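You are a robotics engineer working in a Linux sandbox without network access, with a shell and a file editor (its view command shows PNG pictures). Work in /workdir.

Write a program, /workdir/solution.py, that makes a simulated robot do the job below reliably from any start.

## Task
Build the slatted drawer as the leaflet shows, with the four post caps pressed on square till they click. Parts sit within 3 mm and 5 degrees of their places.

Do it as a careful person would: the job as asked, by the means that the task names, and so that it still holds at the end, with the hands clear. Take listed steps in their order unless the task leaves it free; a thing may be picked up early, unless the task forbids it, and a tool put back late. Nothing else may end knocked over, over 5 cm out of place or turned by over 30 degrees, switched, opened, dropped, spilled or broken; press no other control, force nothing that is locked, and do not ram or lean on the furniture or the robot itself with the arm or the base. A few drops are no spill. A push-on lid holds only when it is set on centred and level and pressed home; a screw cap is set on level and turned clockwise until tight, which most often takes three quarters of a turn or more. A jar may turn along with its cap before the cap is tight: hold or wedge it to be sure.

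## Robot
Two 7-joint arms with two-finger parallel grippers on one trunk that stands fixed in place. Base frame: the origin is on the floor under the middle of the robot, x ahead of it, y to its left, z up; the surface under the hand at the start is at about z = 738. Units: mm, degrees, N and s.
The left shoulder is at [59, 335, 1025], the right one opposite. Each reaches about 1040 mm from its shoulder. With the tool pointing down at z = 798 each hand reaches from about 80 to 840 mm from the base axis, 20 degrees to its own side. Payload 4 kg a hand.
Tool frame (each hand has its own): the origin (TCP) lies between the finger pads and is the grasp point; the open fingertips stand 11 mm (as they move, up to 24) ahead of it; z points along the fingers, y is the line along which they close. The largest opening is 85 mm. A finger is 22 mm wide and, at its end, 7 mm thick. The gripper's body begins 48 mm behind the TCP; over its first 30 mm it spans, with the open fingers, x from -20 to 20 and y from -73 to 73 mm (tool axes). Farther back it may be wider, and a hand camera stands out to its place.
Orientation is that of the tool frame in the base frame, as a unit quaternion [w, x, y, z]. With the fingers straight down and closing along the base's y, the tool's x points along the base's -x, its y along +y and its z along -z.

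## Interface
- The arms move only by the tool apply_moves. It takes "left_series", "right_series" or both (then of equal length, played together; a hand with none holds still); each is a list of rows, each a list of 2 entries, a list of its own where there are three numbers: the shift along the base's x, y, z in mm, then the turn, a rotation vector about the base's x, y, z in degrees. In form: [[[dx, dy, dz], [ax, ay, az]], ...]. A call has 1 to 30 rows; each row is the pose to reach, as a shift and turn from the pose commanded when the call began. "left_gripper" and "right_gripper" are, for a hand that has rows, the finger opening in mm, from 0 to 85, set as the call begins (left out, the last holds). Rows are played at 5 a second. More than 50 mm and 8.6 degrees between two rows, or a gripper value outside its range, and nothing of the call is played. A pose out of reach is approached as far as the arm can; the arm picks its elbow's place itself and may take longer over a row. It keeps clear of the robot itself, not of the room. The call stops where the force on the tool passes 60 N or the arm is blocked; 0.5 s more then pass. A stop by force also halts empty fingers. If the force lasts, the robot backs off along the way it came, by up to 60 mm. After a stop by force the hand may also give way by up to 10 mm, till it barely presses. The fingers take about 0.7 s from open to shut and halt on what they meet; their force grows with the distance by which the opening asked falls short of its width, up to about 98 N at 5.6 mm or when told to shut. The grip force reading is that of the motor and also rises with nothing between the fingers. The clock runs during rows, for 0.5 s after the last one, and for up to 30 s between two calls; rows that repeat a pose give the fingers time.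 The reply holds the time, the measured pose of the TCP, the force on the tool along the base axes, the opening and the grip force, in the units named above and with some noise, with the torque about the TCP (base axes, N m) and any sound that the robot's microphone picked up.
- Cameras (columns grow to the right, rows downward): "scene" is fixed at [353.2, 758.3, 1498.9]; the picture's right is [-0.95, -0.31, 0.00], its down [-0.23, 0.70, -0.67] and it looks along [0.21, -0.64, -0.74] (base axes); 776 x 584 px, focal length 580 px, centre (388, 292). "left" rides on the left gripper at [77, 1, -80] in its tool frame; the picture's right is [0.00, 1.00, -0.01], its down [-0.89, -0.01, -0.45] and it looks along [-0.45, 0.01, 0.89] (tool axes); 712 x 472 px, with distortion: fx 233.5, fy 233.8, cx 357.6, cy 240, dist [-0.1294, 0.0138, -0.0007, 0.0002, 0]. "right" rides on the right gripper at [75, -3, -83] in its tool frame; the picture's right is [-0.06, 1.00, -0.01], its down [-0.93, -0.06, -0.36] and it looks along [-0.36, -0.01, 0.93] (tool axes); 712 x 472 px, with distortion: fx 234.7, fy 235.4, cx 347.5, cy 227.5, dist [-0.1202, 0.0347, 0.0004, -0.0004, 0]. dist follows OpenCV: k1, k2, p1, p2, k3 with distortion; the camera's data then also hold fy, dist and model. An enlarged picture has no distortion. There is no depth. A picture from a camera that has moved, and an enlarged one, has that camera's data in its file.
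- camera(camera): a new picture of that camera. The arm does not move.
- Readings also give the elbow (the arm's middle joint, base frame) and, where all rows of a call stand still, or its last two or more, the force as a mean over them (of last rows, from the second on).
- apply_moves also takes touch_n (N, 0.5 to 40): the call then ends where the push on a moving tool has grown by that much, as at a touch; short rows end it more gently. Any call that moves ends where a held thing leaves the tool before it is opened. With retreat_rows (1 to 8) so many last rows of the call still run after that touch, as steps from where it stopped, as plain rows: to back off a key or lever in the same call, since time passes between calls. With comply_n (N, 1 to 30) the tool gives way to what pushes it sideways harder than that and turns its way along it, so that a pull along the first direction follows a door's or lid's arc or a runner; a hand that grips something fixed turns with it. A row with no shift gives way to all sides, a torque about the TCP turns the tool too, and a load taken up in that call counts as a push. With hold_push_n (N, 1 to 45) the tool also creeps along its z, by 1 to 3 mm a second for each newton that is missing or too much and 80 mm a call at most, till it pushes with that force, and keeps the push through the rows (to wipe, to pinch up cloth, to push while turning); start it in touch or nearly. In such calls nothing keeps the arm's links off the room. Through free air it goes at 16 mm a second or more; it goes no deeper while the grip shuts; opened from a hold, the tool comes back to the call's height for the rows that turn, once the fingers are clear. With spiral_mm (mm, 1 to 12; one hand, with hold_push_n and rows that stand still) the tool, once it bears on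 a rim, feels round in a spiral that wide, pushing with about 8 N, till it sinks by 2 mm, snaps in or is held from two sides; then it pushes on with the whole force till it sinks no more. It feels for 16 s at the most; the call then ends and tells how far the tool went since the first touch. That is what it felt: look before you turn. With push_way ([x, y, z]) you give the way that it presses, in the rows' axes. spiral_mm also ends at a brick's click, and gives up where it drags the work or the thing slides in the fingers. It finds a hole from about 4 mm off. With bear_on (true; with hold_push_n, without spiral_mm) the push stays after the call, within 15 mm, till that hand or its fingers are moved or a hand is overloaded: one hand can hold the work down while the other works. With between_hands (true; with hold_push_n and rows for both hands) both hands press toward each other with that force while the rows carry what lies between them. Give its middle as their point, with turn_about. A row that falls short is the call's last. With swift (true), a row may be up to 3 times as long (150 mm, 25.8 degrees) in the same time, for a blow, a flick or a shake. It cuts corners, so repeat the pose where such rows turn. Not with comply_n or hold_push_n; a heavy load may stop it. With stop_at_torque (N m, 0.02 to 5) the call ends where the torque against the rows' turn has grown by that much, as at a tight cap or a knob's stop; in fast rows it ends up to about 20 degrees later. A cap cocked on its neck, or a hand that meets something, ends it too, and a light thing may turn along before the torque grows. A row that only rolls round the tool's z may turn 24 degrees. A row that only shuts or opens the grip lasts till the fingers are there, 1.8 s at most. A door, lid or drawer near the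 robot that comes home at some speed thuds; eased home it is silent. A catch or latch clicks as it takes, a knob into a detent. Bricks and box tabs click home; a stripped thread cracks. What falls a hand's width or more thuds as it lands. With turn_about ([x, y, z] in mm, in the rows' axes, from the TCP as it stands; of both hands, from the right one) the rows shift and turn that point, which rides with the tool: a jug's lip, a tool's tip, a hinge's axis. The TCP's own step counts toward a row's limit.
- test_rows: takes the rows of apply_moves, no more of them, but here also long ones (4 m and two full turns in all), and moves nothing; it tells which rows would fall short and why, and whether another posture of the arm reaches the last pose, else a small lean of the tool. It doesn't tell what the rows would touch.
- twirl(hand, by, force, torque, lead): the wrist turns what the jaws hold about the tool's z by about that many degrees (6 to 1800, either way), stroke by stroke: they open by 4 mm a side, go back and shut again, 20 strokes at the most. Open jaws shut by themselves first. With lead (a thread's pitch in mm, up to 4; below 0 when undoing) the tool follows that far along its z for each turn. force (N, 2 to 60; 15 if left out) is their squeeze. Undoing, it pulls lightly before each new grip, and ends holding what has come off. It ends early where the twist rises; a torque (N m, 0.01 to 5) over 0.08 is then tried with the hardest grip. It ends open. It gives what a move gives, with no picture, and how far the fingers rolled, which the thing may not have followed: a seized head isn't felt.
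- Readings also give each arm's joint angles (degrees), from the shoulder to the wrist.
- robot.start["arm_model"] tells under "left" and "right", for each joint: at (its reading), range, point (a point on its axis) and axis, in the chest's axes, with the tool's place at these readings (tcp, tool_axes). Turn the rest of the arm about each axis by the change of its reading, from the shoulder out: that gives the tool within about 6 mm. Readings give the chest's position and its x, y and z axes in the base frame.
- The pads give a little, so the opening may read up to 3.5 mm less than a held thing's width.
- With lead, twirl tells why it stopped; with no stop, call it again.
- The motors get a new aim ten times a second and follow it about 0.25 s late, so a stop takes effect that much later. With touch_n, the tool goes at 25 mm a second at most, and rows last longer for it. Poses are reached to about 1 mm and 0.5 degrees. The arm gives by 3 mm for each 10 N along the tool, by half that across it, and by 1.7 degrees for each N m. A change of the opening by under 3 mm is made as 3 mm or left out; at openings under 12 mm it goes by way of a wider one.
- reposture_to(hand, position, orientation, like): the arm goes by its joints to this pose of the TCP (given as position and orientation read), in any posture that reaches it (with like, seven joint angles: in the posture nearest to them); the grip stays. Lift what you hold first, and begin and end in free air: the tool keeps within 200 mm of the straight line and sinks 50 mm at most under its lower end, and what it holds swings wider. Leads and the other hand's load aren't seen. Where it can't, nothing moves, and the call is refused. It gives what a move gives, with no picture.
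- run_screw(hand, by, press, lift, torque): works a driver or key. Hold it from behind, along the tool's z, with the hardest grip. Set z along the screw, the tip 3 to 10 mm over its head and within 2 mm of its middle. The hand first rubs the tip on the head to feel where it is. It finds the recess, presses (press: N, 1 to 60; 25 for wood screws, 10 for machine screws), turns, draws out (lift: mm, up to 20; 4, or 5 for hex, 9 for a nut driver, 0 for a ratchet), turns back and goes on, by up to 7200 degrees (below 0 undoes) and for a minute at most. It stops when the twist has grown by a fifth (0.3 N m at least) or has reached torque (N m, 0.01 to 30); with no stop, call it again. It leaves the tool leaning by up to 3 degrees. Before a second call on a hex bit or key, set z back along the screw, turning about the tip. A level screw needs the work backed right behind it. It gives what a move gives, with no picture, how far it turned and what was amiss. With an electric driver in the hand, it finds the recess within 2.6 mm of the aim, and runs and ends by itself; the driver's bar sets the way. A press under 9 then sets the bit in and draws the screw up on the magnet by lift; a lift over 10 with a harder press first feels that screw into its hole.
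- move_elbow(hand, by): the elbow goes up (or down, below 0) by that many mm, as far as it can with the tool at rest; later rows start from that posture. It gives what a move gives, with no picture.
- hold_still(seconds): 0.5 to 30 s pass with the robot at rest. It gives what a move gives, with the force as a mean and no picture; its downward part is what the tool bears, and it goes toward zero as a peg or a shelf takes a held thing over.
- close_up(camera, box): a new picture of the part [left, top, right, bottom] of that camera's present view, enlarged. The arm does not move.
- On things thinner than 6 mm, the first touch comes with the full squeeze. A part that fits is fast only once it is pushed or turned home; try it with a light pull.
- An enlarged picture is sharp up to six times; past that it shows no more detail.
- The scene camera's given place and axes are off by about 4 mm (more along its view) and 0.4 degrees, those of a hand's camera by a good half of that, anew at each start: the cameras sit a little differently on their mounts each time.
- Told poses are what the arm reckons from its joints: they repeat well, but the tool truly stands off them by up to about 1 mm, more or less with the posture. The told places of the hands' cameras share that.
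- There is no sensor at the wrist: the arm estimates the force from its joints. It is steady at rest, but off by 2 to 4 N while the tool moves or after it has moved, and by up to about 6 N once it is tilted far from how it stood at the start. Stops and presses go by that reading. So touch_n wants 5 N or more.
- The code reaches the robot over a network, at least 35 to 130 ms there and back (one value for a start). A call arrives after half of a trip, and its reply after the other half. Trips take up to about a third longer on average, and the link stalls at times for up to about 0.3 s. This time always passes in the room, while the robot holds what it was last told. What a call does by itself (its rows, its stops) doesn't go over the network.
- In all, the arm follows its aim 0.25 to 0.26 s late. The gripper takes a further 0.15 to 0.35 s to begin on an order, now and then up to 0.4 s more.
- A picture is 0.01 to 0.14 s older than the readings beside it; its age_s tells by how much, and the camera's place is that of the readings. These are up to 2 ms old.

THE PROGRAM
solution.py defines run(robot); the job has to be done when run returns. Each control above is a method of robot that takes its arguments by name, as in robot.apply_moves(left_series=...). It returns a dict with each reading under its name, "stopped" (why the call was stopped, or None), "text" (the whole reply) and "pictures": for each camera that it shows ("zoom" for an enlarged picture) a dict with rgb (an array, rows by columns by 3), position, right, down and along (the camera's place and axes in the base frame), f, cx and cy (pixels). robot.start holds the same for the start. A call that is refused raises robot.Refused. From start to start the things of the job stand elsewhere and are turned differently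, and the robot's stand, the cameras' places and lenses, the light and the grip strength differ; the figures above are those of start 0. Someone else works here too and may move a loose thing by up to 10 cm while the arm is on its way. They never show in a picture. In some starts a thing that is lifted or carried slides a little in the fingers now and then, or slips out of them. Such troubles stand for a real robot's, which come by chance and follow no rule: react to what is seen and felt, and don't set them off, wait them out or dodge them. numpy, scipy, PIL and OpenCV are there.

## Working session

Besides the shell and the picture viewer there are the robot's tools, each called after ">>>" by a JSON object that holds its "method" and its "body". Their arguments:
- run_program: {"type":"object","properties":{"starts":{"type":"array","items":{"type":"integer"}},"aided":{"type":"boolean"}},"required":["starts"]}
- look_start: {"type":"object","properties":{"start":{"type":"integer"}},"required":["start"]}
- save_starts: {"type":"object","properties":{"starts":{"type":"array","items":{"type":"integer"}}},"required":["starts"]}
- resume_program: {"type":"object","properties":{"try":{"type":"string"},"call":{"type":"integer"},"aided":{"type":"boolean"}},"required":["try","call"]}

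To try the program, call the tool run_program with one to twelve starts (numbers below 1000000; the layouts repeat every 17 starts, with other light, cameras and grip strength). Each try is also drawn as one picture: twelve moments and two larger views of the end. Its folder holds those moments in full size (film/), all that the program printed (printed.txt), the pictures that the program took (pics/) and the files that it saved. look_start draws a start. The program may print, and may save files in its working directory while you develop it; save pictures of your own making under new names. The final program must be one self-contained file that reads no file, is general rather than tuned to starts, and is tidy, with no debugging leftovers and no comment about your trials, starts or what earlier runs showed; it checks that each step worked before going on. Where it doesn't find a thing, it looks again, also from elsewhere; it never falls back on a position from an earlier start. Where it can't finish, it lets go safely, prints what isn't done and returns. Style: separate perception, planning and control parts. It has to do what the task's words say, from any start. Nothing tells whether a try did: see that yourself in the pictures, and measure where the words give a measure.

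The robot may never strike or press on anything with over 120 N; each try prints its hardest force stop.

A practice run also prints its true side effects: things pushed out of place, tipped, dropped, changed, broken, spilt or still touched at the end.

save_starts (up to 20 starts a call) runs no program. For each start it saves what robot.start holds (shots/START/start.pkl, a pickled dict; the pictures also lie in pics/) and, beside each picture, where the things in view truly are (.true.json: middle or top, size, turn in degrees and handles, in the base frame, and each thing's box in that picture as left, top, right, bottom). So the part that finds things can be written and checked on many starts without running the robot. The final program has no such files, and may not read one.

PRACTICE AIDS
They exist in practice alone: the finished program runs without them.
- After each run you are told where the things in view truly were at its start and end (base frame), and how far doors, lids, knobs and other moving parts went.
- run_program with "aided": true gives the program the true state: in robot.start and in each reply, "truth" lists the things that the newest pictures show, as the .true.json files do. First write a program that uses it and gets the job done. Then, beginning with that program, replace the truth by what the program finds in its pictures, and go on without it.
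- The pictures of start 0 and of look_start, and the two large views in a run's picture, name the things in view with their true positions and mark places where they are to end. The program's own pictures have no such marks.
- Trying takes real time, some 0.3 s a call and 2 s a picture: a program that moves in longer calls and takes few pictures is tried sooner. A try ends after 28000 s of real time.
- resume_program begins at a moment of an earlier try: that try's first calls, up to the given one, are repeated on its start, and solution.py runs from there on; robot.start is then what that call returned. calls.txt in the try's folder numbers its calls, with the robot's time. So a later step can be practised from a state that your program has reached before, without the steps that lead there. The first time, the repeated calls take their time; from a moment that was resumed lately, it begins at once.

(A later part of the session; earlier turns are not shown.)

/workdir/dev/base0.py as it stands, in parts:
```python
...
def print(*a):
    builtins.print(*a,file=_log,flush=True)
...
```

```bash
cd /workdir; cat > dev/seq.py <<'E'
import glob,sys,json,numpy as np,cv2
from PIL import Image
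d,a,b,nc,w,out=sys.argv[1],int(sys.argv[2]),int(sys.argv[3]),int(sys.argv[4]),int(sys.argv[5]),sys.argv[6]
step=int(sys.argv[7]) if len(sys.argv)>7 else 1
fs=sorted(glob.glob(d+'/pics/*_zoom.png'))
ts=[l.split() for l in open(d+'/calls.txt') if 'close_up' in l]
ims=[]
for i in range(a,min(b,len(fs)),step):
    im=np.array(Image.open(fs[i]).convert('RGB'));im=(255*(im/255)**.75).astype('u1')
    im=cv2.resize(im,(w,w*2//3),interpolation=cv2.INTER_AREA)
    cv2.putText(im,f'{i} c{ts[i][0]} {float(ts[i][1]):.0f}s',(3,14),0,.48,(255,255,255),1,cv2.LINE_AA);ims.append(im)
while len(ims)%nc: ims.append(ims[0]*0)
Image.fromarray(np.vstack([np.hstack(ims[i:i+nc]) for i in range(0,len(ims),nc)])).save(out,quality=90)
E
python3 dev/seq.py runs/057_start1032 76 148 9 220 dev/m.jpg
```

```text
(no output)
```

View /workdir/dev/m.jpg

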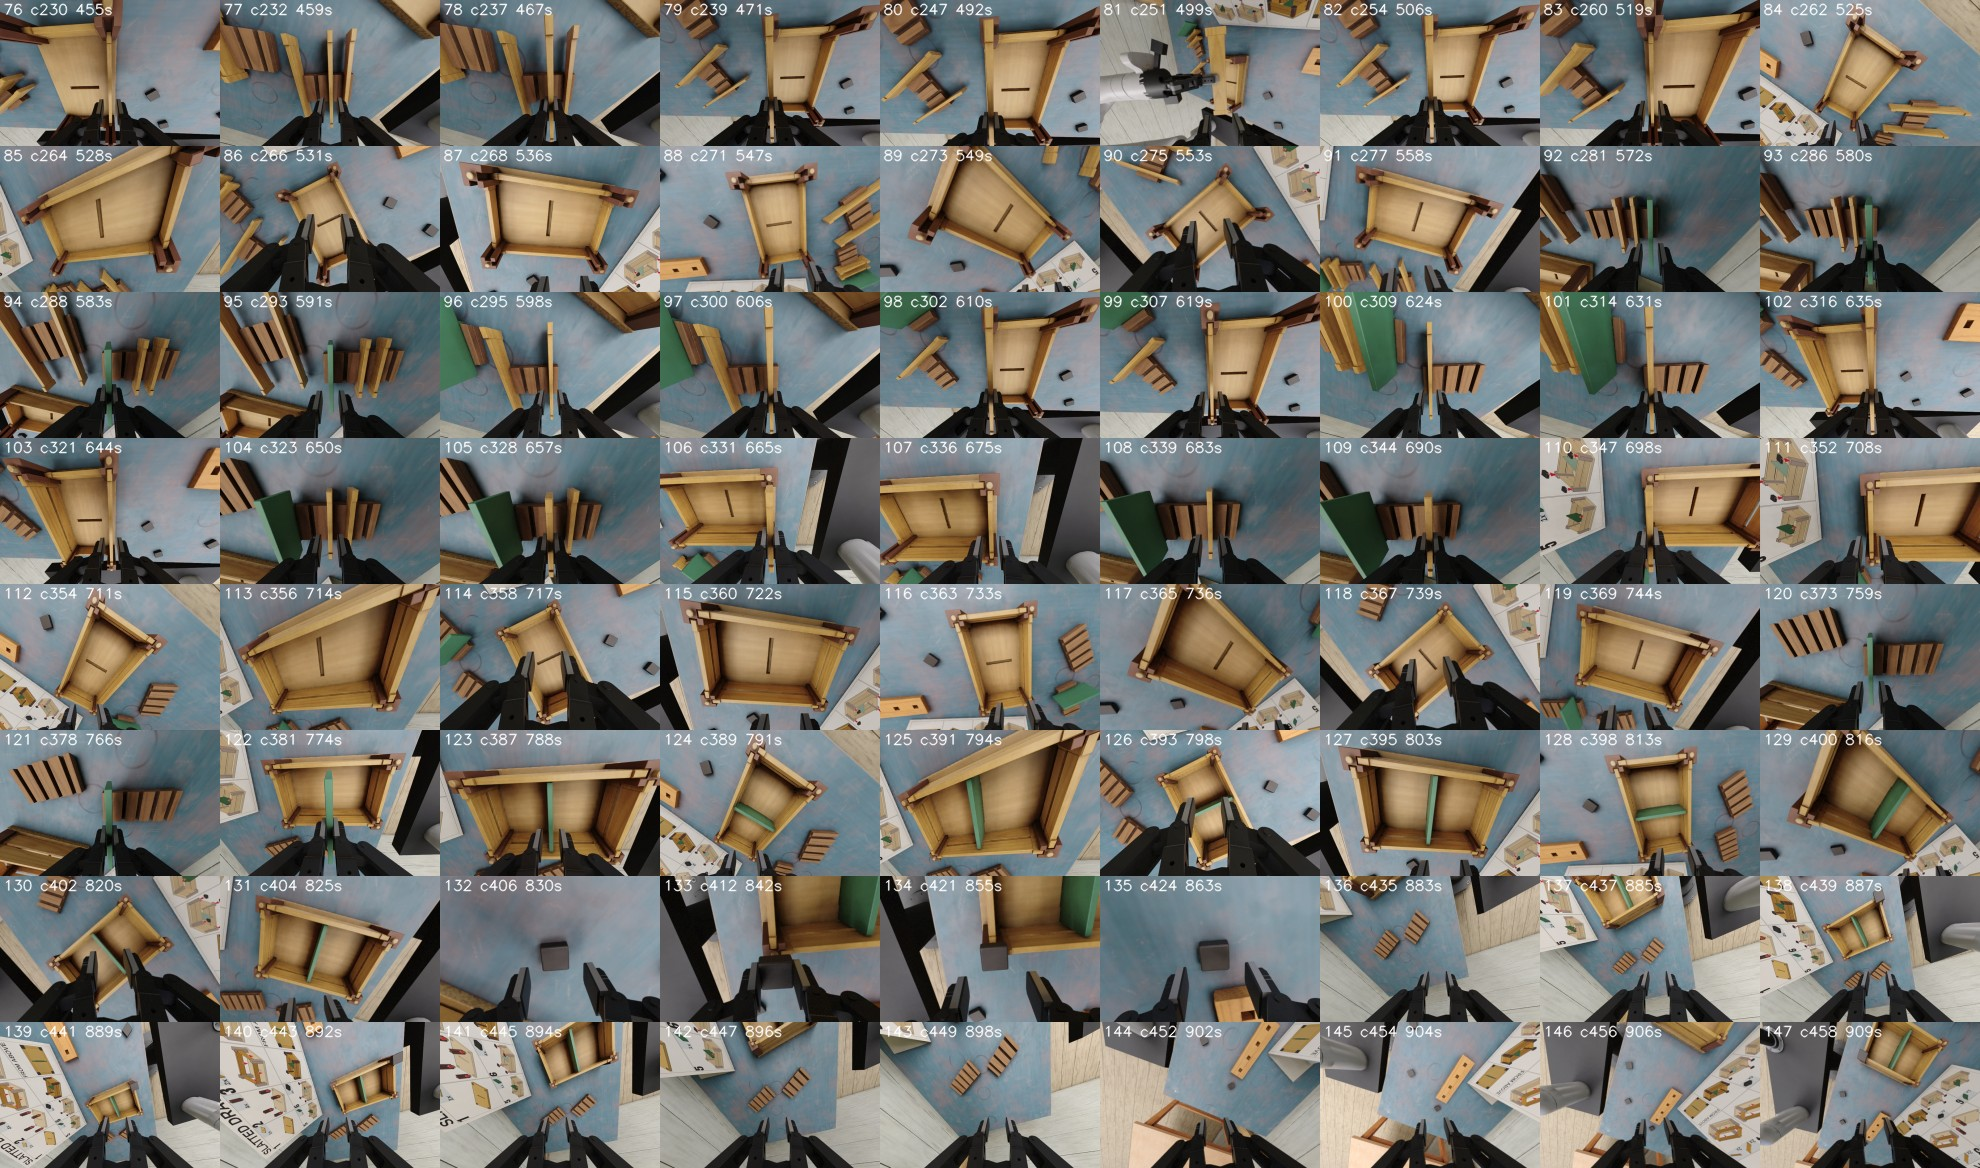

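```bash
cd /workdir; sed -n 422,436p runs/057_start1032/calls.txt | tr '\n' ';'; python3 dev/seq.py runs/057_start1032 148 166 6 320 dev/m.jpg; python3 - <<'E'
import glob
for d in sorted(glob.glob('runs/05[67]_*')):
    L=[l.split() for l in open(d+'/calls.txt') if l.strip() and l.split()[0].isdigit()]
    n=0;s=''
    for l in L:
        if l[3]=='close_up': s+=(str(n) if n<10 else f'({n})');n=0
        else: n+=1
    print(d[-4:],s)
E
```

```text
422 859.2 s apply_moves;423 862.8 s apply_moves;424 862.9 s close_up;425 864.2 s apply_moves;426 866.0 s apply_moves;427 867.8 s apply_moves;428 869.4 s apply_moves;429 870.0 s apply_moves;430 871.3 s apply_moves;431 873.2 s apply_moves;432 877.0 s apply_moves;433 880.6 s apply_moves;434 882.6 s apply_moves;435 882.8 s close_up;436 884.8 s apply_moves;1021 41111111211111111111211113514151915141514111131112415141225141514122511113111241414141414141414141111311124161111311115825815825621113111
1022 4111111121111111111121113351415142525351421113111241514151415141511114111341414141414141414141111311124191111411115825415625821113111
1023 4111111121111111111121111351425141524151421112111241514152415141511112111241414242414141414141111211124151111211115615825625621112111
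1024 4111111121111111111121111451415171517151421112111254241514153415141521112111241424141414241424141111211124151111211115825825825811112111
1025 311111113111111111112111235142514252425242111211124151415141514151111211124141414141224141414141111211124151111211125625825615621112111
1026 411111112111111111112111145171524151415142111211124152415241524152415111121112414141424141414141424141111211124151111211116425625615411112111
1027 3111111131111111111121112551425242524151421112111241514151415141511112111341414141414141414141111211124151111211125825625815611112111
1028 411111112111111111112111235141514151425141111211124122514151415141511113111241424141414241414141111211124151111311125415435615421112111
1029 3111111121111111111121112351725171514151521112111254241514251415141521112111241414142414141414241111211124151111211115825815625831112111
1030 3111111121111111111121112451415141524151421112111241514151415141521112111241414141414141414141111211124151111211115815825822111111121111111111115821112111
1031 4111111121111111111121111351415141514251421113111341514151415141521113111441414141414141414142111311144152111311115825815815811113111
1032 3111111121111111111121111611111112111111125252517151415172111211134252425141514173251111211134141414141414242424111121113425111121111582(10)111111121111111111125825815611112111
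1033 41111111211111111111211114514151415141514211121112624152415141514152111211124141414241424141414111121112614151111311115625935825611112111
1034 3111111131111111111121111351725151514151421112111341514151415141511112111241424143414141414141111211124151111211115825615625831112111
1035 411111112111111111112111145171525151415242111211126241514152415141511112111241414141414241424141414111121112614151111211115815815815821112111
1036 3111111121111111111121112352435141514151421112111241514151415141511112111241414141414141414141111211124151111211125815815825821112111
1037 31111111211111111111211114517151515141514211121112614151415141514151111211124141414141414141414111121112614151111211115616825815811112111
1038 4111111121111111111121111351415141514151411113111241514151415141511113111241414141414141414141111311124151111311115825615625621113111
1039 5111111121111111111121113351425241517251421113111241514151415141511114111341414141414141414141111311124151111411115(10)25815825821113111
1040 31111111311111111111211113514251425151514252515142111211124151415241514151111211124122414171414141414141111211124151111211115(10)15(11)25825821112111
```

View /workdir/dev/m.jpg

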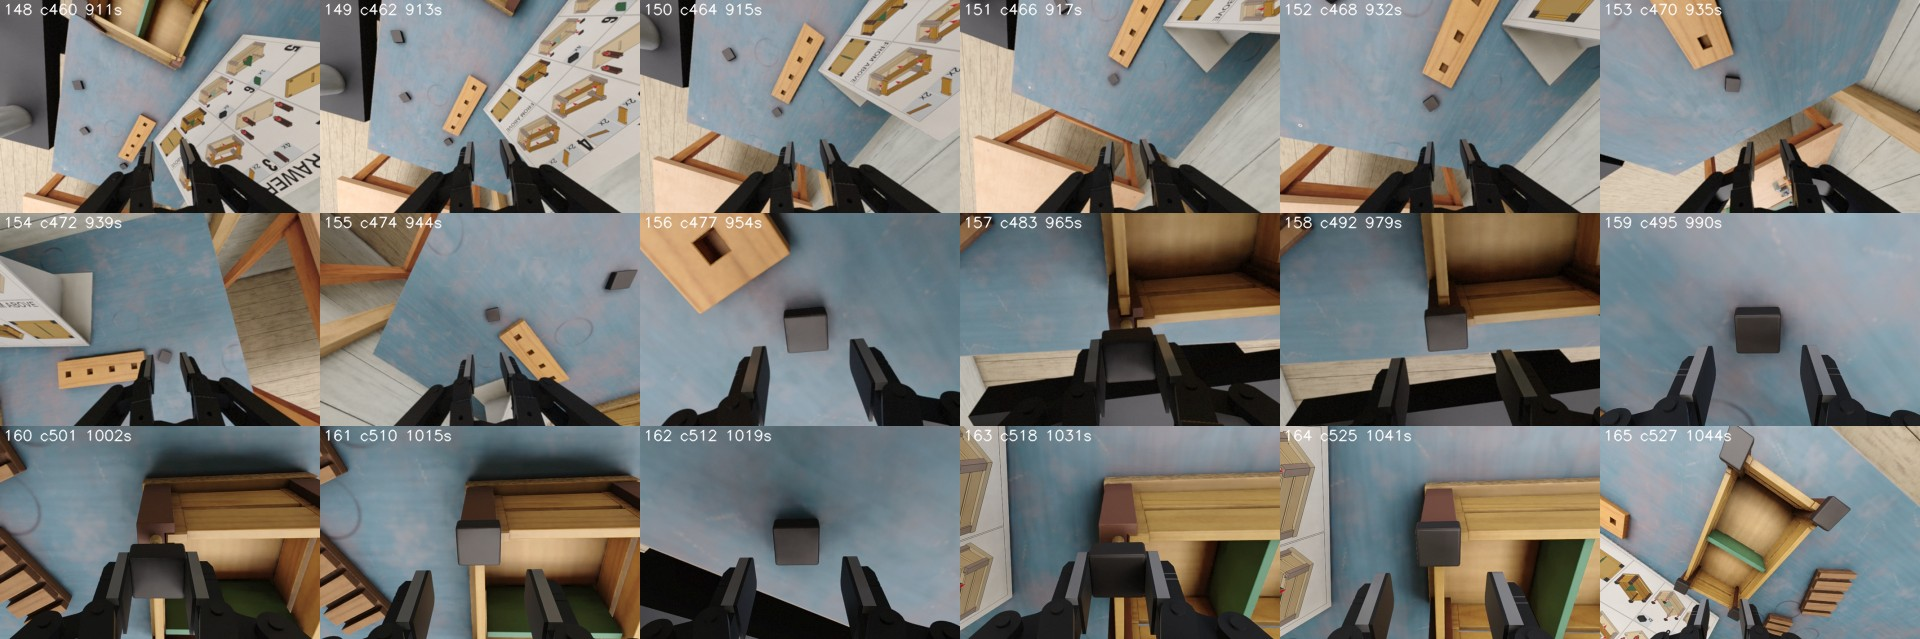

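```bash
cd /workdir; python3 dev/seq.py runs/056_start1030 120 150 10 196 dev/a.jpg; python3 dev/seq.py runs/057_start1040 25 55 10 196 dev/b.jpg;  python3 dev/seq.py runs/057_start1032 16 46 10 196 dev/c.jpg; python3 -c "
from PIL import Image;import numpy as np
Image.fromarray(np.vstack([np.array(Image.open(f'dev/{x}.jpg')) for x in 'abc'])).save('dev/m.jpg',quality=90)"
```

```text
(no output)
```

View /workdir/dev/m.jpg

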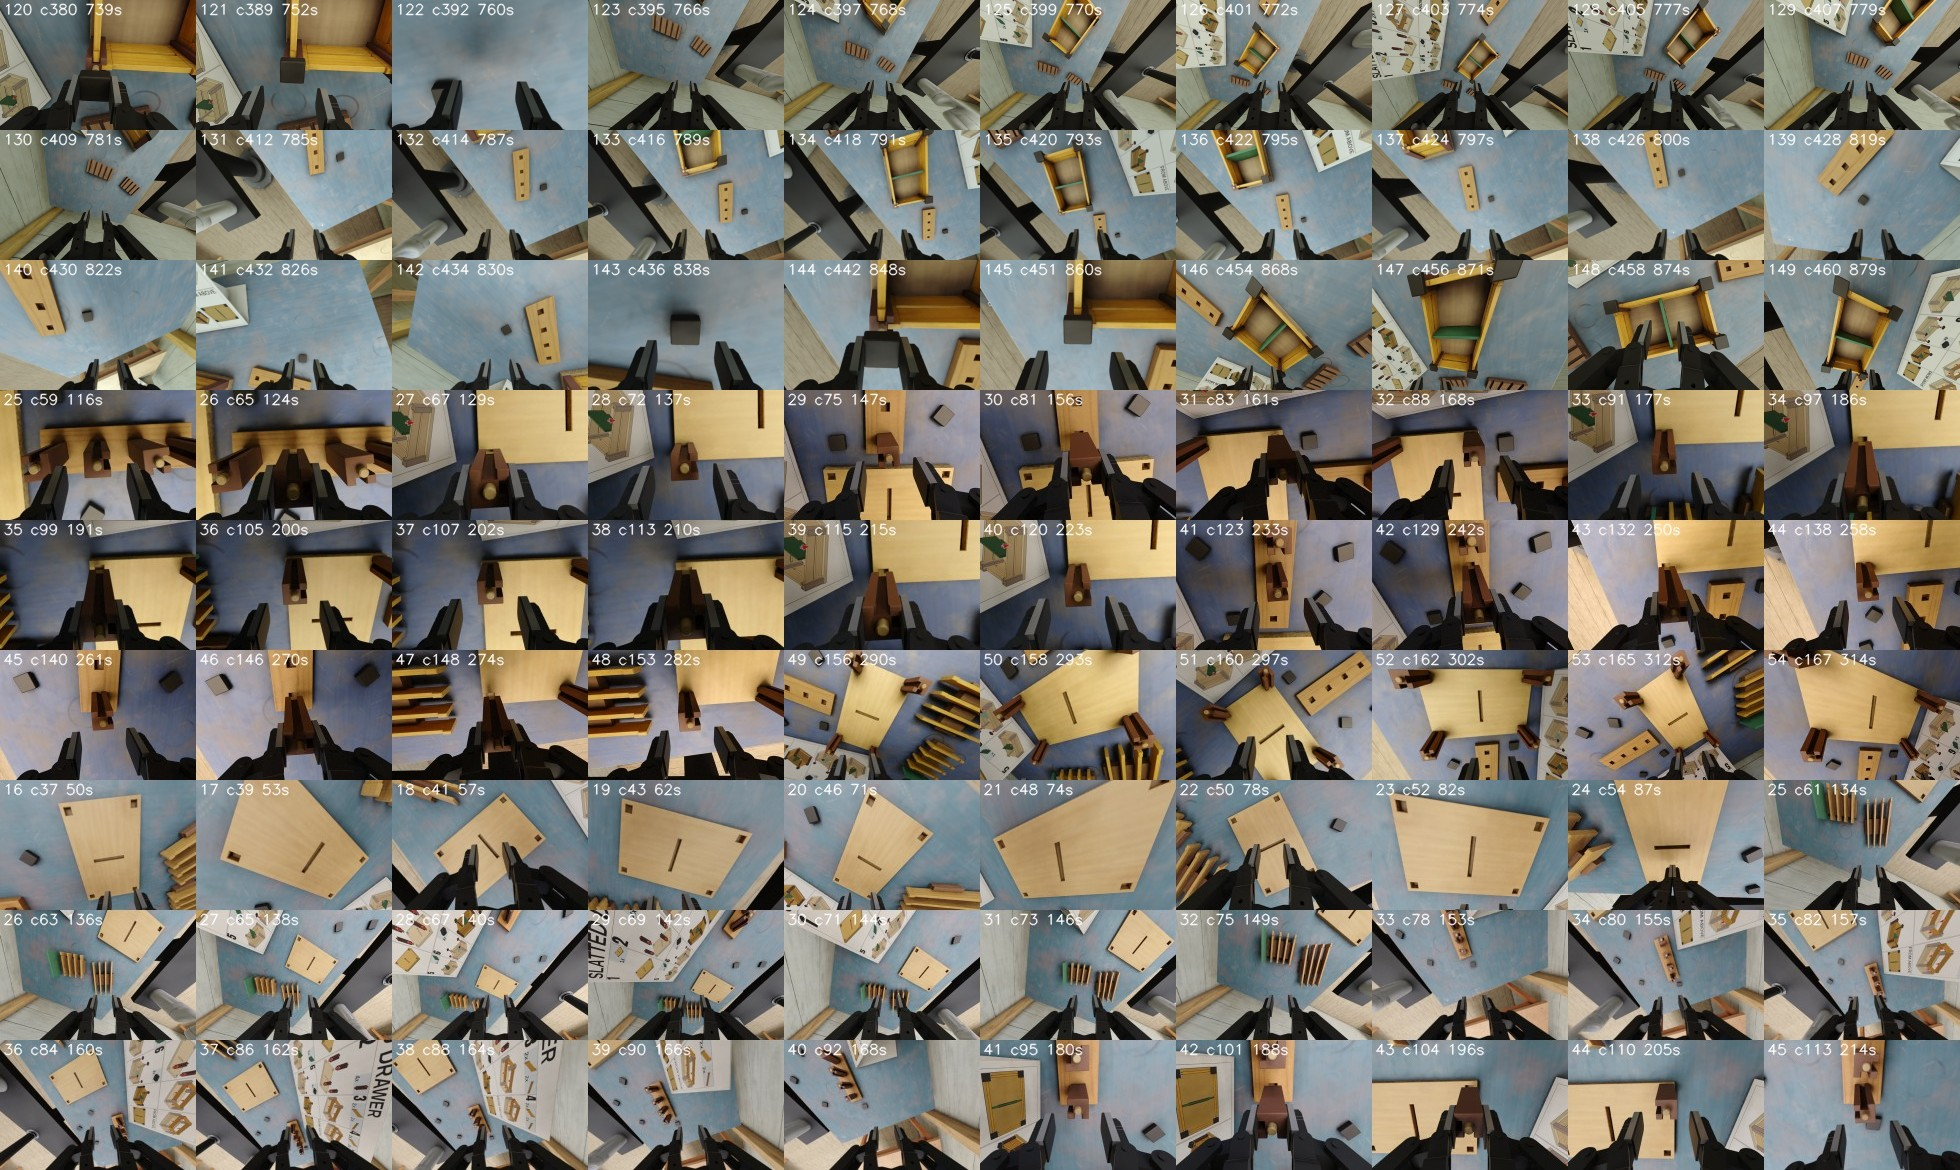

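```bash
cd /workdir; sed -n 53,63p runs/057_start1032/calls.txt | tr '\n' ';'; echo; sed -n 91,97p runs/057_start1032/calls.txt | tr '\n' ';'; echo; wc -l src/*.py; cat dev/build.sh; cat $(ls src/*.py | tail -1) | head -330
```

```text
53 86.8 s apply_moves;54 86.9 s close_up;55 91.1 s apply_moves;56 92.7 s apply_moves;57 124.3 s apply_moves;58 128.3 s apply_moves;59 131.3 s reposture_to;60 133.4 s apply_moves;61 133.5 s close_up;62 135.6 s apply_moves;63 135.8 s close_up;
91 168.1 s apply_moves;92 168.2 s close_up;93 174.7 s apply_moves;94 179.5 s apply_moves;95 179.7 s close_up;96 180.9 s apply_moves;97 183.7 s apply_moves;
   163 src/a_geometry.py
   251 src/b_models.py
   588 src/c_perception.py
   189 src/c_strays.py
   296 src/d_scene.py
   475 src/e_planning.py
   177 src/f_control.py
   593 src/g_job.py
  2732 total
#!/bin/bash
# build.sh -> final solution.py ; build.sh dev [extra] -> with the development harness
cd /workdir
if [ "$1" = dev ]; then cat src/*.py dev/tail.py ${2:+dev/$2.py} > solution.py; else cat src/*.py | grep -v '^ *DEBUG(' > solution.py; fi
python3 dev/names.py; python3 -c "compile(open('solution.py').read(),'solution.py','exec')" && wc -l solution.py


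# ======================================================================================
# The job
# ======================================================================================

SURVEY_HEIGHT = 1070.0
SURVEY = [(440, 520), (440, 380), (440, 235), (440, 90), (590, 110), (600, 250), (600, 390), (580, 520)]
SURVEY_CHANGES = [(0, 0, 0), (45, -65, 25), (-35, -35, -25)]    # x, y and spin, for looking from elsewhere
NUDGES = [(0, 0), (0, 0), (1.5, 0), (-1.5, 0), (0, 1.5), (0, -1.5), (3, 0), (-3, 0), (0, 3), (0, -3)]
MARGINS = (2.0, -2.5)   # the hand's clearance: as a rule, and where it has to brush past a loose part
MOST_TRANSFERS = 16     # in one go at a step
MOST_SETBACKS = 6       # in a row, with no further part built


def surroundings(body, margin=(40, 45, 0)):
    """The corners of the space round a body that a close look should take in."""
    return Box(body.bounds().pose, body.bounds().half + margin).corners()


class Builder:
    def __init__(self, robot):
        self.hands = [Hand(robot, "left"), Hand(robot, "right")]
        self.scene = Scene()
        self.steps = []
        self.inspected = []         # for each step that has been looked over, its parts
        self.survey_changes = itertools.cycle(SURVEY_CHANGES)
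        self.rack_home = None       # where the short rack stood, while it is slid nearer
        self.rack_tries = 3         # how often sliding it back may still hold the job up

    def partner(self, hand):
        return self.hands[hand is self.hands[0]]

    def loads(self):
        return [hand.load for hand in self.hands if hand.load]

    def load_planner(self, hand):
        return Planner(self.scene, [hand], hand.load.kind, [hand.hold()])

    # ---- Getting about ----

    def travel(self, hand, goal, opening=None):
        """Takes a hand over everything on the table to `goal`, with the other hand out of the way."""
        self.park(self.partner(hand))
        self.go(hand, goal, opening)

    def go(self, hand, goal, opening=None):
        scene, other = self.scene, self.partner(hand)
        hull = Solid.hand(max(hand.gap, opening or 0), hand.load)
        room = room_of(scene.bodies + ([other.held()] if other.load else []), other.boxes())
        floor = scene.table + 150 * scene.scale
        route = plan_route(hand.arm, hand.aim, goal, hand.joints[6], hull, room, floor)
        hand.follow(route, opening)

    def park(self, hand):
        pose = tool_pose((SURVEY[0][0], hand.arm.sign * SURVEY[0][1], SURVEY_HEIGHT), -90 * hand.arm.sign)
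        if difference(hand.aim, pose)[0] > 10:
            self.go(hand, pose, None if hand.load else 30)
            hand.relax()

    # ---- Looking round ----

    def survey(self):
        """Pictures of the whole table, from other places than the last time."""
        views, (ahead, aside, spin) = [], next(self.survey_changes)
        for hand, (x, y) in itertools.product(self.hands, SURVEY):
            sign = hand.arm.sign
            pose = tool_pose((x + ahead, sign * (y + aside), SURVEY_HEIGHT), sign * (spin - 90))
            self.travel(hand, hand.arm.clamp(pose))
            views.append(hand.look(None, hand.held().boxes() if hand.load else ()))
        return views

    def feel_bottom(self):
        """Touches the bottom's top face with shut fingers, and returns its height."""
        bottom = self.scene.bottom
        spots = [bottom.pose @ tool_pose((x, 0, fingertip(0)), spin) for x, spin in ((-35, 0), (35, 180))]
        hand, pose = min(itertools.product(self.hands, spots), key=lambda pair: pair[0].arm.strain(pair[1]))
        self.travel(hand, raised(pose, 30), 0)
        views = [hand.look()]
        if not hand.feel(raised(pose, -20), 6, 2):
            raise Trouble("the drawer bottom is not where it was seen")
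        top = hand.pose[2, 3] - fingertip(0)
        hand.follow([raised(pose, 60)])
        return top, views

    def views_round(self, hand, place, height, points=None):
        """Pictures from four sides of a place, from `height` over it."""
        sign, views = hand.arm.sign, []
        out = unit((place - hand.arm.shoulder) * (X + Y))
        aside = np.cross(Z, out)
        for spin, lean in ((-125, -10 * aside), (-80, 25 * sign * out - 15 * aside),
                           (0, -28 * aside), (125, -10 * aside)):
            pose = tool_pose(place + height * Z, heading(out) + sign * spin, lean)
            self.travel(hand, hand.arm.clamp(pose), 30)
            views.append(hand.look(points))
        return views

    def close_views(self, body):
        """Pictures round a thing, by the nearer of the empty hands."""
        place = body.middle()
        hand = min(self.hands, key=lambda hand: (bool(hand.load), -hand.arm.sign * place[1]))
        return self.views_round(hand, place, self.scene.table + 185 - place[2])

    def views_round_bottom(self, hand, height):
        bottom = self.scene.bottom
        corners = np.vstack([body.bounds().corners() for body in self.scene.group(bottom)])
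        return self.views_round(hand, bottom.pose[:3, 3], height, corners)

    def get_bearings(self):
        """Measures the bottom, the cameras and the table's height, then finds all other things."""
        scene = self.scene = Scene()
        for hand in self.hands:
            hand.mount = Mount()
            self.park(hand)
        views = self.survey()
        balance_colours(views, scene.table)
        scene.outline = find_table(views, scene.table)
        bottom = find_bottom(views, scene, 12, 0.06)
        if bottom is None:
            raise Trouble("the drawer bottom was not found")
        scene.set_bottom(bottom)
        scene.bodies += filter(None, [find_leaflet(views, scene.table)])
        for hand in self.hands[::-1]:
            views += self.views_round_bottom(hand, 170)
        top, near = self.feel_bottom()
        if not scene.calibrate(views + near, [hand.mount for hand in self.hands], top):
            raise Trouble("the drawer bottom could not be measured")
        scene.take_stock(views)
        scene.find_caps(views)
        self.steps = building_steps(scene.bottom)
        if missing := list(filter(scene.missing, KIT)):
            raise Trouble(f"a {missing[0]} was not found")

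    # ---- Taking parts ----

    def seize(self, hand, part, grip):
        """Looks closely at a part and grips it. Returns the part as it lies in the tool frame."""
        scene = self.scene
        reach_in = part.top() - part.pose[2, 3] - GRIP_FLOOR[part.kind] * scene.scale
        over, views = hand.arm.clamp(raised(part.pose @ grip.pose, reach_in + LOOK)), []
        if not scene.in_sight(part, (over @ hand.camera)[:3, 3]):
            views = self.views_round(hand, part.middle(), scene.table + 185 - part.middle()[2], surroundings(part))
        self.travel(hand, over, grip.opening)
        views.append(hand.look(surroundings(part)))
        if not (scene.track(part, views) and scene.pinpoint(part, views)):
            if not part.base:
                scene.forget([part])
            raise Trouble(f"a {part.kind} is not where it was seen")
        if not scene.grooves_agree(part, views):
            raise Trouble("a post's grooves face another way than it seemed")
        hand.follow([raised(part.pose @ grip.pose, reach_in + 5)])
        load = hand.clasp(part, grip)
        scene.move([part], hand.pose @ inverse(grip.pose) @ inverse(part.pose))
        return load

    def draw_out(self, hand, spot):
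        """Lifts the held part free of `spot`. Where it binds there, it is set down again and eased."""
        start, seated = hand.aim, hand.load.at(spot.pose) if spot else hand.held()
        for force in (25, 40, 40, 40):
            rise = seated.foot() + clear_height(spot) - hand.held().foot()
            if rise > 3 and hand.feel(raised(hand.aim, rise), force, 5):
                continue
            risen = hand.aim[2, 3] - start[2, 3]
            if not (spot and spot.base and risen > 22
                    and self.scene.came_along(spot, hand.held(), risen, hand.look(surroundings(seated)))):
                return
            hand.feel(raised(start, 3), 10, 3)
            hand.wiggle(1.2)
        self.let_go(hand)
        raise Trouble(f"a {seated.kind} is stuck")

    def pick(self, hand, part, grip):
        hand.load = self.seize(hand, part, grip)
        self.scene.forget([part])
        if part.kind == POST:   # a tenon that stands askew binds in its socket
            skew = wrap(yaw_of(part.pose) - yaw_of(part.spot.pose), 90)
            DEBUG("  skew", round(skew, 1))
            hand.twist(part.pose, -skew)
        self.draw_out(hand, part.spot)

    def let_go(self, hand):
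        hand.load = None
        hand.set_fingers(hand.grip.opening)
        hand.follow([hand.arm.clamp(raised(hand.aim, 50))])

    def examine(self, hand):
        """The other hand looks from the side at how a held board has slid or turned in the fingers."""
        if hand.load.kind not in BOARDS:
            return
        other, own = self.partner(hand), inverse(hand.load.pose)
        options = [(*meeting([hand.arm, other.arm], [own, view], self.scene.table), view)
                   for view in side_views(hand.held(), hand.pads())]
        strain, pose, view = min(options, key=lambda option: option[0])
        if not np.isfinite(strain):
            return
        self.travel(hand, pose @ own)
        self.go(other, pose @ view)
        held = hand.held()
        views = [other.look(surroundings(held, 40), hand.boxes())]
        motion = slide_in_fingers(held, hand.pads(), views)
        DEBUG("  examine", round(strain, 1), MOTION(motion, held), SHOW(views, [held], motion), CHECK(held.at(motion @ held.pose)))
        hand.load.pose = inverse(hand.pose) @ motion @ held.pose

    # ---- Putting parts in ----

    def sight(self, hand, spot):
        """Measures where `spot` and the held part are. Returns how far that part seems to have sunk."""
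        held = hand.held()
        view = hand.look(np.vstack([held.bounds().corners(), surroundings(held.at(spot.pose))]))
        motion, sag = shift_in_fingers(held, hand.pads(), view)
        hand.load.pose = inverse(hand.pose) @ motion @ held.pose
        if held.kind == CAP and hole_on_top(hand.held(), [view]):
            hand.load = hand.load.turned(180 * X)
            raise Trouble("a cap is held upside down")
        if spot.base and not self.scene.track(spot.base, [view], [hand.held()]):
            raise Trouble(f"the {spot.base.kind} is not where it was seen")
        return sag

    def lower(self, hand, spot, nudge, sag):
        """Feels the held part down into `spot`, and returns whether it went all the way in."""
        seated = shifted(spot.pose, hand.pads()[:3, :2] @ nudge) @ inverse(hand.load.pose)
        radii, height = [1.2] if spot.kind in BOARDS else [1.5, 2.3, 3.2], np.inf
        hand.follow([raised(seated, clear_height(spot) - 3)])
        while True:
            hand.feel(raised(seated, -9), 6, 3)
            before, height = height, hand.held().pose[2, 3] - spot.pose[2, 3]
            DEBUG("  sunk", spot.kind, nudge, radii, "to", round(height, 1), np.round(hand.pose[:2, 3] - seated[:2, 3], 1), hand.reading("ft_force"))
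            if height < 4.5 or (height < 8.5 and abs(height - sag) < 2.5):
                return True
            if spot.kind in BOARDS and height > max(1.3 * TAB, before - 12):
                return False    # caught by one end; more pushing would turn it in the fingers
            if height > before - 2:
                if not radii:
                    return False
                hand.wiggle(radii.pop(0))

    def insert(self, hand, spot):
        """Lines the held part up over its spot and feels it in."""
        for attempt, nudge in enumerate(NUDGES):
            self.travel(hand, raised(spot.pose, clear_height(spot)) @ inverse(hand.load.pose))
            sag = self.sight(hand, spot)
            if (attempt or abs(sag) < 9) and self.lower(hand, spot, nudge, sag):
                return
            self.draw_out(hand, spot)
            self.examine(hand)
            if not np.isfinite(self.load_planner(hand).transfer(hand.held(), spot).cost):
                break
        raise Trouble(f"a {spot.kind} does not go in")

    def put(self, hand, spot, seat):
        """Puts the held part in `spot`, lets go and checks how it stands."""
        scene = self.scene
        hand.clicked = False
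        self.insert(hand, spot)
        home = seat and (spot.kind != CAP or hand.press())
        part = Body(spot.kind, spot.pose, scene.scale, spot)
        scene.bodies.append(part)
        self.let_go(hand)
        views = [hand.look(surroundings(part))]
        stands = scene.track(part, views) and scene.confirm(part, views)
        if home and scene.grooves_agree(part, views):
            scene.built[seat] = part
        if not stands:
            raise Trouble(f"a {part.kind} does not stand as it was put")

    def press_home(self, cap):
        """Presses on a cap's top with shut fingers."""
        top = cap.pose[:3, 3] + CAP_HEIGHT * cap.scale * Z
        poses = [(hand.arm.strain(raised(pose, 30)) + abs(lean), hand, pose)
                 for hand, spin, lean in itertools.product(self.hands, range(0, 360, 30), (0, 12, -12, 24, -24))
                 for pose in [tool_pose(top, spin, lean * turn(spin * Z) @ X) @ frame(-fingertip(0) * Z)]]
        _, hand, pose = min(poses, key=lambda option: option[0])
        self.travel(hand, raised(pose, 30), 0)
        hand.clicked = False
        hand.feel(raised(pose, -6), 6, 3)
        clicked = hand.press()
        hand.follow([raised(pose, 30)])
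        if not clicked:
            raise Trouble("a cap does not click")

    def transfer(self, way):
        DEBUG("TRANSFER", way.part.kind, way.hand and way.hand.side, "tilt", way.grip and round(angle_between(way.grip.pose[:3, 2], -Z) * np.sign(way.grip.pose[2, 0] + 1e-9)), "cost", round(way.cost, 1), "seat" if way.seat else "stopover", np.round(way.spot.local[:3, 3]))
        if way.hand is None:
            if way.part.kind == CAP:
                self.press_home(way.part)
            self.scene.built[way.seat] = way.part
            return
        ends = [pose @ way.grip.pose for pose in (way.part.pose, way.spot.pose)]
        try:
            if not way.hand.load:
                self.pick(way.hand, way.part, way.grip)
            self.put(way.hand, way.spot, way.seat)
        except Trouble:
            self.scene.mishaps += ends
            raise

    # ---- Parts that fell, or that turned in the fingers ----

    def seek(self, kind, views):
        """Looks closely at what, in `views`, may be a fallen part. Returns whether it was one."""
        scene = self.scene
        for suspect in scene.suspects(kind, views)[:3]:
            close = self.close_views(suspect)
            if any(scene.admit(part, close) for part in scene.suspects(kind, close, [suspect])[:2]):
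                return True
        return False

    def close_in(self, hand, part, grip, blinds=()):
        """Comes at a part along the fingers, looking twice, and takes it."""
        self.go(hand, hand.arm.clamp(backed(part.pose @ grip.pose, STANDOFF)), grip.opening)
        views = [hand.look(surroundings(part, 25), blinds)]
        hand.follow([backed(part.pose @ grip.pose, 48)])
        views.append(hand.look(surroundings(part, 25), blinds))
        others = self.scene.apart_from([part])
        seen, support = fit_stray(part, views, others, (3, 3, 3, 2, 2, 2), (8, 8, 8, 0, 0, 0))
        DEBUG("  close in", part.kind, round(support, 2), TWIST(inverse(part.pose @ grip.pose) @ seen.pose @ grip.pose), CHECK(part, part.pose @ grip.pose), CHECK(seen, part.pose @ grip.pose), SHOW(views, [seen], np.eye(4)))
        try:
            if support < 0.55:
                raise Trouble(f"a {part.kind} is not where it was thought to be")
            hand.follow([backed(seen.pose @ grip.pose, 36)])
            load = hand.clasp(seen, grip)
        except Trouble:
            self.scene.mishaps.append(seen.pose @ grip.pose)
            hand.withdraw(grip.opening, 45)
            raise
        hand.load = min(load.ways_up(), key=lambda way: way.pose[2, 2])

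    def retrieve(self, stray):
        """Picks a fallen part up and puts it in or by. False if the fingers can't get at it yet."""
        way = Relay(self.scene, self.hands, stray, self.open_seats(stray.kind)).pick_up()
```

```bash
cd /workdir; sed -n '/def look_again/,$p' src/g_job.py | head -0; sed -n 440,593p src/g_job.py | cut -c1-160; ls dev/*.py | tr '\n' ' '
```

```text
        """Moves the tall divider to another slot, where it leaves the fingers more room at `slats`."""
        def hindered(place):
            return sum(norm(slat.pose[:2, 3] - place.pose[:2, 3]) < 58 for slat in slats)

        for divider in self.racked(DIVIDER):
            planner = Planner(self.scene, self.hands, DIVIDER)
            slots = [slot for slot in self.scene.stores(DIVIDER, None) if hindered(slot) < hindered(divider)]
            if way := cheapest(planner.transfer(divider, slot, None, 20 * hindered(slot)) for slot in slots):
                self.transfer(way)

    # ---- The leaflet's steps ----

    def supply(self, kind):
        """The loose parts of a kind: first those that wait in the drawer, then from near to far."""
        scene = self.scene
        return sorted(scene.loose(kind), key=lambda part: (part.base is not scene.bottom, part.pose[0, 3]))

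    def open_seats(self, kind=None):
        """The seats still to fill in the first step that isn't done."""
        left = ([seat for seat in step if seat not in self.scene.built] for step in self.steps)
        return [seat for seat in next(filter(None, left), []) if kind in (None, seat.kind)]

    def unload(self, hand, seats):
        """Takes the part that a hand holds toward one of `seats`, or else puts it by."""
        kind = hand.load.kind
        for _ in range(4 if hand.setbacks < 3 else 0):
            self.examine(hand)
            held, planner = hand.held(), self.load_planner(hand)
            ways = planner.next_transfers([held], seats) if seats and hand.setbacks < 2 else []
            if way := ways[0] if ways else planner.put_by(held):
                self.transfer(way)
                return
            try:
                self.hand_over(hand, seats)
            except Trouble:
                if hand.load:
                    self.lay_down(hand)
                raise
            hand = self.partner(hand)
        self.lay_down(hand)
        raise Trouble(f"there is no place in reach for a {kind}")

    def ways_on(self, kind, margin):
        """The transfers that can be made toward the open seats; the short rack is emptied from its near end."""
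        planner = Planner(self.scene, self.hands, kind, margin=margin)
        parts, seats = self.supply(kind), self.open_seats(kind)
        nearest = planner.next_transfers(parts[:len(seats)], seats) if kind == SHORT else []
        return nearest or planner.next_transfers(parts, seats)

    def advance(self):
        """Makes the hardest of the transfers toward the open seats, while there is the most room for it."""
        kinds = sorted({seat.kind for seat in self.open_seats()})
        if SHORT in kinds:
            self.free_caps()
            self.fetch_rack()
            self.shift_divider(self.supply(SHORT)[:len(self.open_seats(SHORT))])
        if DIVIDER in kinds:
            self.return_rack()
        for margin in MARGINS[:1] if CAP in kinds else MARGINS:
            if ways := [way for kind in kinds for way in self.ways_on(kind, margin)]:
                self.transfer(max(ways, key=lambda way: way.cost))
                return
        self.dislodge(kinds[0])

    def carry_out(self, step):
        """Fills the seats of a step, and returns the parts in them."""
        for _ in range(MOST_TRANSFERS):
            parts = [self.scene.built.get(seat) for seat in step]
            if all(parts):
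                return parts
            if not any(map(self.retrieve, self.scene.strays())):
                self.drag_out(filter(self.scene.by_the_drawer, self.scene.strays()))
                self.advance()
        raise Trouble(f"there is no headway with a {step[0].kind}")

    def inspect(self):
        """Looks the drawer over from all sides; what doesn't stand right counts as not built."""
        scene = self.scene
        views = [view for hand in self.hands for view in self.views_round_bottom(hand, 235)]
        scene.track(scene.bottom, views)
        amiss = [part for part in scene.built.values()
                 if not (scene.grooves_agree(part, views) and scene.confirm(part, views))]
        if amiss:
            raise Trouble(f"a {amiss[0].kind} does not stand right")

    def clear_hands(self):
        for hand in sorted(self.hands, key=lambda hand: bool(hand.load)):
            if hand.opening == 0 and not hand.load:
                hand.set_fingers(min(hand.gap + 14, 85))
            self.park(hand)

    def recover(self):
        """Looks the whole table over, and frees the hands of what they hold."""
        self.clear_hands()
        views = self.survey()
        for part in self.scene.review(views):
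            if not self.scene.confirm(part, self.close_views(part)):
                self.scene.forget([part])
        self.scene.take_stock(views, self.loads())
        for hand in self.hands:
            if hand.load:
                hand.setbacks += 1
                self.unload(hand, self.open_seats(hand.load.kind))
        for kind in KIT:
            while self.scene.missing(kind) and self.seek(kind, views):
                pass

    def attempt(self):
        if self.steps:
            self.recover()
        else:
            self.get_bearings()
        for step in self.steps:
            parts = self.carry_out(step)
            if parts not in self.inspected or step is self.steps[-1]:
                self.inspected.append(parts)
                self.inspect()

    def wind_up(self):
        """Puts by what the hands hold, slides the rack back and takes the hands clear."""
        for hand in self.hands:
            with suppress(Trouble):
                if hand.load:
                    self.unload(hand, [])
        for action in (self.return_rack, self.clear_hands):
            with suppress(Trouble):
                action()

    def build(self):
        """Does the job. Returns None, or the trouble that it could not get past."""
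        setbacks, most_built, last = 0, 0, None
        while setbacks < MOST_SETBACKS:
            try:
                self.attempt()
                last = None
                break
            except Trouble as trouble:
                DEBUG("TROUBLE", trouble)
                setbacks = setbacks + 1 if len(self.scene.built) <= most_built else 1
                most_built, last = max(most_built, len(self.scene.built)), trouble
        self.wind_up()
        return last


def run(robot):
    builder = Builder(robot)
    trouble = builder.build()
    if trouble:
        left = Counter(KIT) - Counter(part.kind for part in builder.scene.built.values())
        print(f"Not done: {trouble}. Not in place:", ", ".join(f"{n} x {kind}" for kind, n in left.items()))
    else:
        print("The drawer is built, and all four caps have clicked.")
    if builder.rack_home is not None:
        print("Not done: the short rack is not back in its place.")
dev/along.py dev/base0.py dev/col.py dev/collect.py dev/ed.py dev/endm.py dev/falls.py dev/ins.py dev/lib.py dev/mont.py dev/names.py dev/plansim.py dev/reach.py dev/rect.py dev/replay.py dev/seq.py dev/sheet.py dev/state.py dev/surveys.py dev/t1.py dev/t10.py dev/t11.py dev/t12.py dev/t13.py dev/t14.py dev/t15.py dev/t16.py dev/t17.py dev/t18.py dev/t2.py dev/t20.py dev/t21.py dev/t22.py dev/t23.py dev/t24.py dev/t25.py dev/t26.py dev/t27.py dev/t28.py dev/t29.py dev/t3.py dev/t30.py dev/t31.py dev/t32.py dev/t33.py dev/t34.py dev/t35.py dev/t36.py dev/t37.py dev/t38.py dev/t39.py dev/t4.py dev/t40.py dev/t41.py dev/t42.py dev/t43.py dev/t44.py dev/t45.py dev/t46.py dev/t47.py dev/t48.py dev/t49.py dev/t5.py dev/t50.py dev/t51.py dev/t52.py dev/t53.py dev/t54.py dev/t6.py dev/t7.py dev/t8.py dev/t9.py dev/tail.py dev/unbound.py dev/v1.py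 dev/v2.py dev/x1.py dev/x10.py dev/x11.py dev/x2.py dev/x3.py dev/x4.py dev/x5.py dev/x6.py dev/x7.py dev/x8.py dev/x9.py 
```

```bash
cd /workdir; cat > dev/meas.py <<'E'
import numpy as np
# true end places as told for the last batch: bottom; posts; long slats; short slats; divider; the listed caps
T={
1031:"535 277 757 3|647 354 808 -177,655 213 808 93,416 341 808 -86,423 200 808 3|539 207 834 3,532 348 834 3,539 207 788 3,532 348 788 3|420 271 788 93,651 284 788 93,651 283 834 93,420 271 834 93|536 277 797 93|423 200 864 -177,655 213 864 94",
1032:"449 117 750 -4|566 176 800 176,343 194 800 -94,332 58 800 -4,556 41 800 85|455 185 824 175,455 185 780 175,444 49 780 176,444 49 824 176|561 109 780 -94,338 126 780 -95,337 126 824 -94,561 108 824 -94|449 117 789 -95|343 194 853 -95,332 58 853 -4",
1033:"597 -24 758 71|497 -105 807 -19,623 -149 807 70,570 101 807 -110,696 57 807 161|660 -46 788 71,660 -46 831 -109,534 -2 788 71,534 -2 831 71|633 79 788 161,560 -127 788 -19,561 -127 831 -19,633 79 831 -19|596 -24 796 161|623 -149 859 -109,497 -105 859 -19",
1034:"554 96 740 -109|650 177 787 162,527 218 787 -109,582 -26 787 71,458 16 787 -19|616 75 811 71,493 118 811 71,616 75 769 71,493 117 769 71|589 197 769 -19,520 -5 769 161,521 -5 811 -19,589 197 811 161|554 96 777 161|458 16 839 71,582 -26 839 71",
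1035:"597 -90 745 -2|722 -21 799 178,715 -169 799 88,472 -159 799 -1,479 -11 799 -92|594 -164 778 -2,600 -16 778 178,601 -16 826 178,594 -164 826 178|719 -96 778 88,475 -85 778 87,718 -95 826 88,475 -86 826 87|597 -90 788 88|479 -11 858 -2,722 -21 858 -3",
1036:"527 36 752 -95|612 150 806 175,464 164 806 -95,442 -79 806 -5,590 -92 806 85|454 43 833 85,602 29 833 85,454 43 785 85,601 29 785 85|538 157 785 175,516 -86 785 175,516 -86 833 175,539 157 833 175|527 36 795 175|442 -79 865 -95,590 -92 865 85",
1037:"531 41 747 -84|587 156 796 -174,608 -62 796 96,476 -74 796 6,454 143 796 -84|597 47 820 -85,465 34 777 -84,597 47 777 -85,464 34 820 -84|542 -68 777 6,520 149 777 -175,542 -68 820 -175,520 150 820 -174|531 41 785 -174|608 -62 848 -174,587 156 848 6",
1038:"581 166 746 -71|555 42 794 19,483 246 794 -70,679 85 794 109,607 289 794 -161|643 187 817 109,519 144 817 109,643 187 775 109,519 143 775 -71|545 268 775 -161,617 63 775 -161,545 268 817 -161,618 64 817 -161|580 165 784 -161|483 246 846 -70,555 42 846 19",
1039:"444 231 745 -72|553 136 800 108,479 371 800 -162,336 326 800 -73,410 91 800 18|517 253 827 -73,373 208 827 -73,516 254 778 -73,373 208 778 -73|482 114 778 18,408 349 778 -163,482 113 827 -162,407 349 827 -162|444 231 788 -162|553 136 859 -163,336 326 859 -73",
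1040:"593 36 756 4|715 -25 808 95,703 116 808 -176,482 -44 808 4,471 98 808 -86|599 -35 833 5,588 107 788 4,587 107 833 5,599 -35 788 5|709 45 788 95,476 27 788 94,476 27 833 95,709 45 833 94|593 36 797 94|703 116 864 94,715 -25 864 4"}
for k,s in T.items():
    b,P,L,S,D,C=[np.array([[float(x) for x in r.split()] for r in g.split(',')]) for g in s.split('|')];b=b[0]
    A=np.vstack([P,L,S,D,C]);dy=(A[:,3]-b[3]+45)%90-45;a=np.radians(b[3]+dy.mean())
    loc=lambda Q:np.c_[np.abs((Q[:,:2]-b[:2])@np.array([[np.cos(a),-np.sin(a)],[np.sin(a),np.cos(a)]])),Q[:,2]-b[2]]
    p=loc(P).mean(0);sc=p[0]/116
    e=np.vstack([loc(P)[:,:2]-p[:2],loc(L)[:,:2]-[0,p[1]],loc(S)[:,:2]-[p[0],0],loc(D)[:,:2],loc(C)[:,:2]-p[:2]])
    print(k,'xy %.1f'%np.hypot(*e.T).max(),'yaw',abs(dy).max(),'heights/scale',[sorted(set((loc(Q)[:,2]/sc).round(1).tolist())) for Q in (P,np.vstack([L,S]),D,C)])
E
python3 dev/meas.py; grep -nE "DEBUG|open\(|truth|pickle|TODO" solution.py; grep -nE "^(import|from) " solution.py
```

```text
1031 xy 1.0 yaw 1.0 heights/scale [[51.0], [31.0, 77.0], [40.0], [107.1]]
1032 xy 0.9 yaw 1.0 heights/scale [[51.7], [31.0, 76.6], [40.4], [106.6]]
1033 xy 1.2 yaw 1.0 heights/scale [[52.0], [31.8, 77.5], [40.3], [107.2]]
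1034 xy 1.7 yaw 1.0 heights/scale [[51.0], [31.5, 77.1], [40.2], [107.4]]
1035 xy 1.6 yaw 1.0 heights/scale [[51.5], [31.5, 77.3], [41.0], [107.8]]
1036 xy 1.4 yaw 0.0 heights/scale [[51.5], [31.4, 77.2], [41.0], [107.7]]
1037 xy 0.9 yaw 1.0 heights/scale [[52.0], [31.8, 77.5], [40.3], [107.2]]
1038 xy 1.6 yaw 1.0 heights/scale [[51.5], [31.1, 76.1], [40.8], [107.2]]
1039 xy 1.6 yaw 1.0 heights/scale [[51.8], [31.1, 77.2], [40.5], [107.3]]
1040 xy 0.9 yaw 1.0 heights/scale [[51.7], [31.8, 76.6], [40.8], [107.4]]
1869:def ways_into_the_open(scene, arms, part):
1904:    ways = ways_into_the_open(scene, [hand.arm for hand in hands], part)
10:import itertools
11:import re
12:from collections import Counter
13:from contextlib import suppress
14:from copy import copy
15:from dataclasses import dataclass, field, replace
16:from functools import cache
18:import cv2
19:import numpy as np
20:from scipy.optimize import linear_sum_assignment
21:from scipy.spatial.transform import Rotation
```

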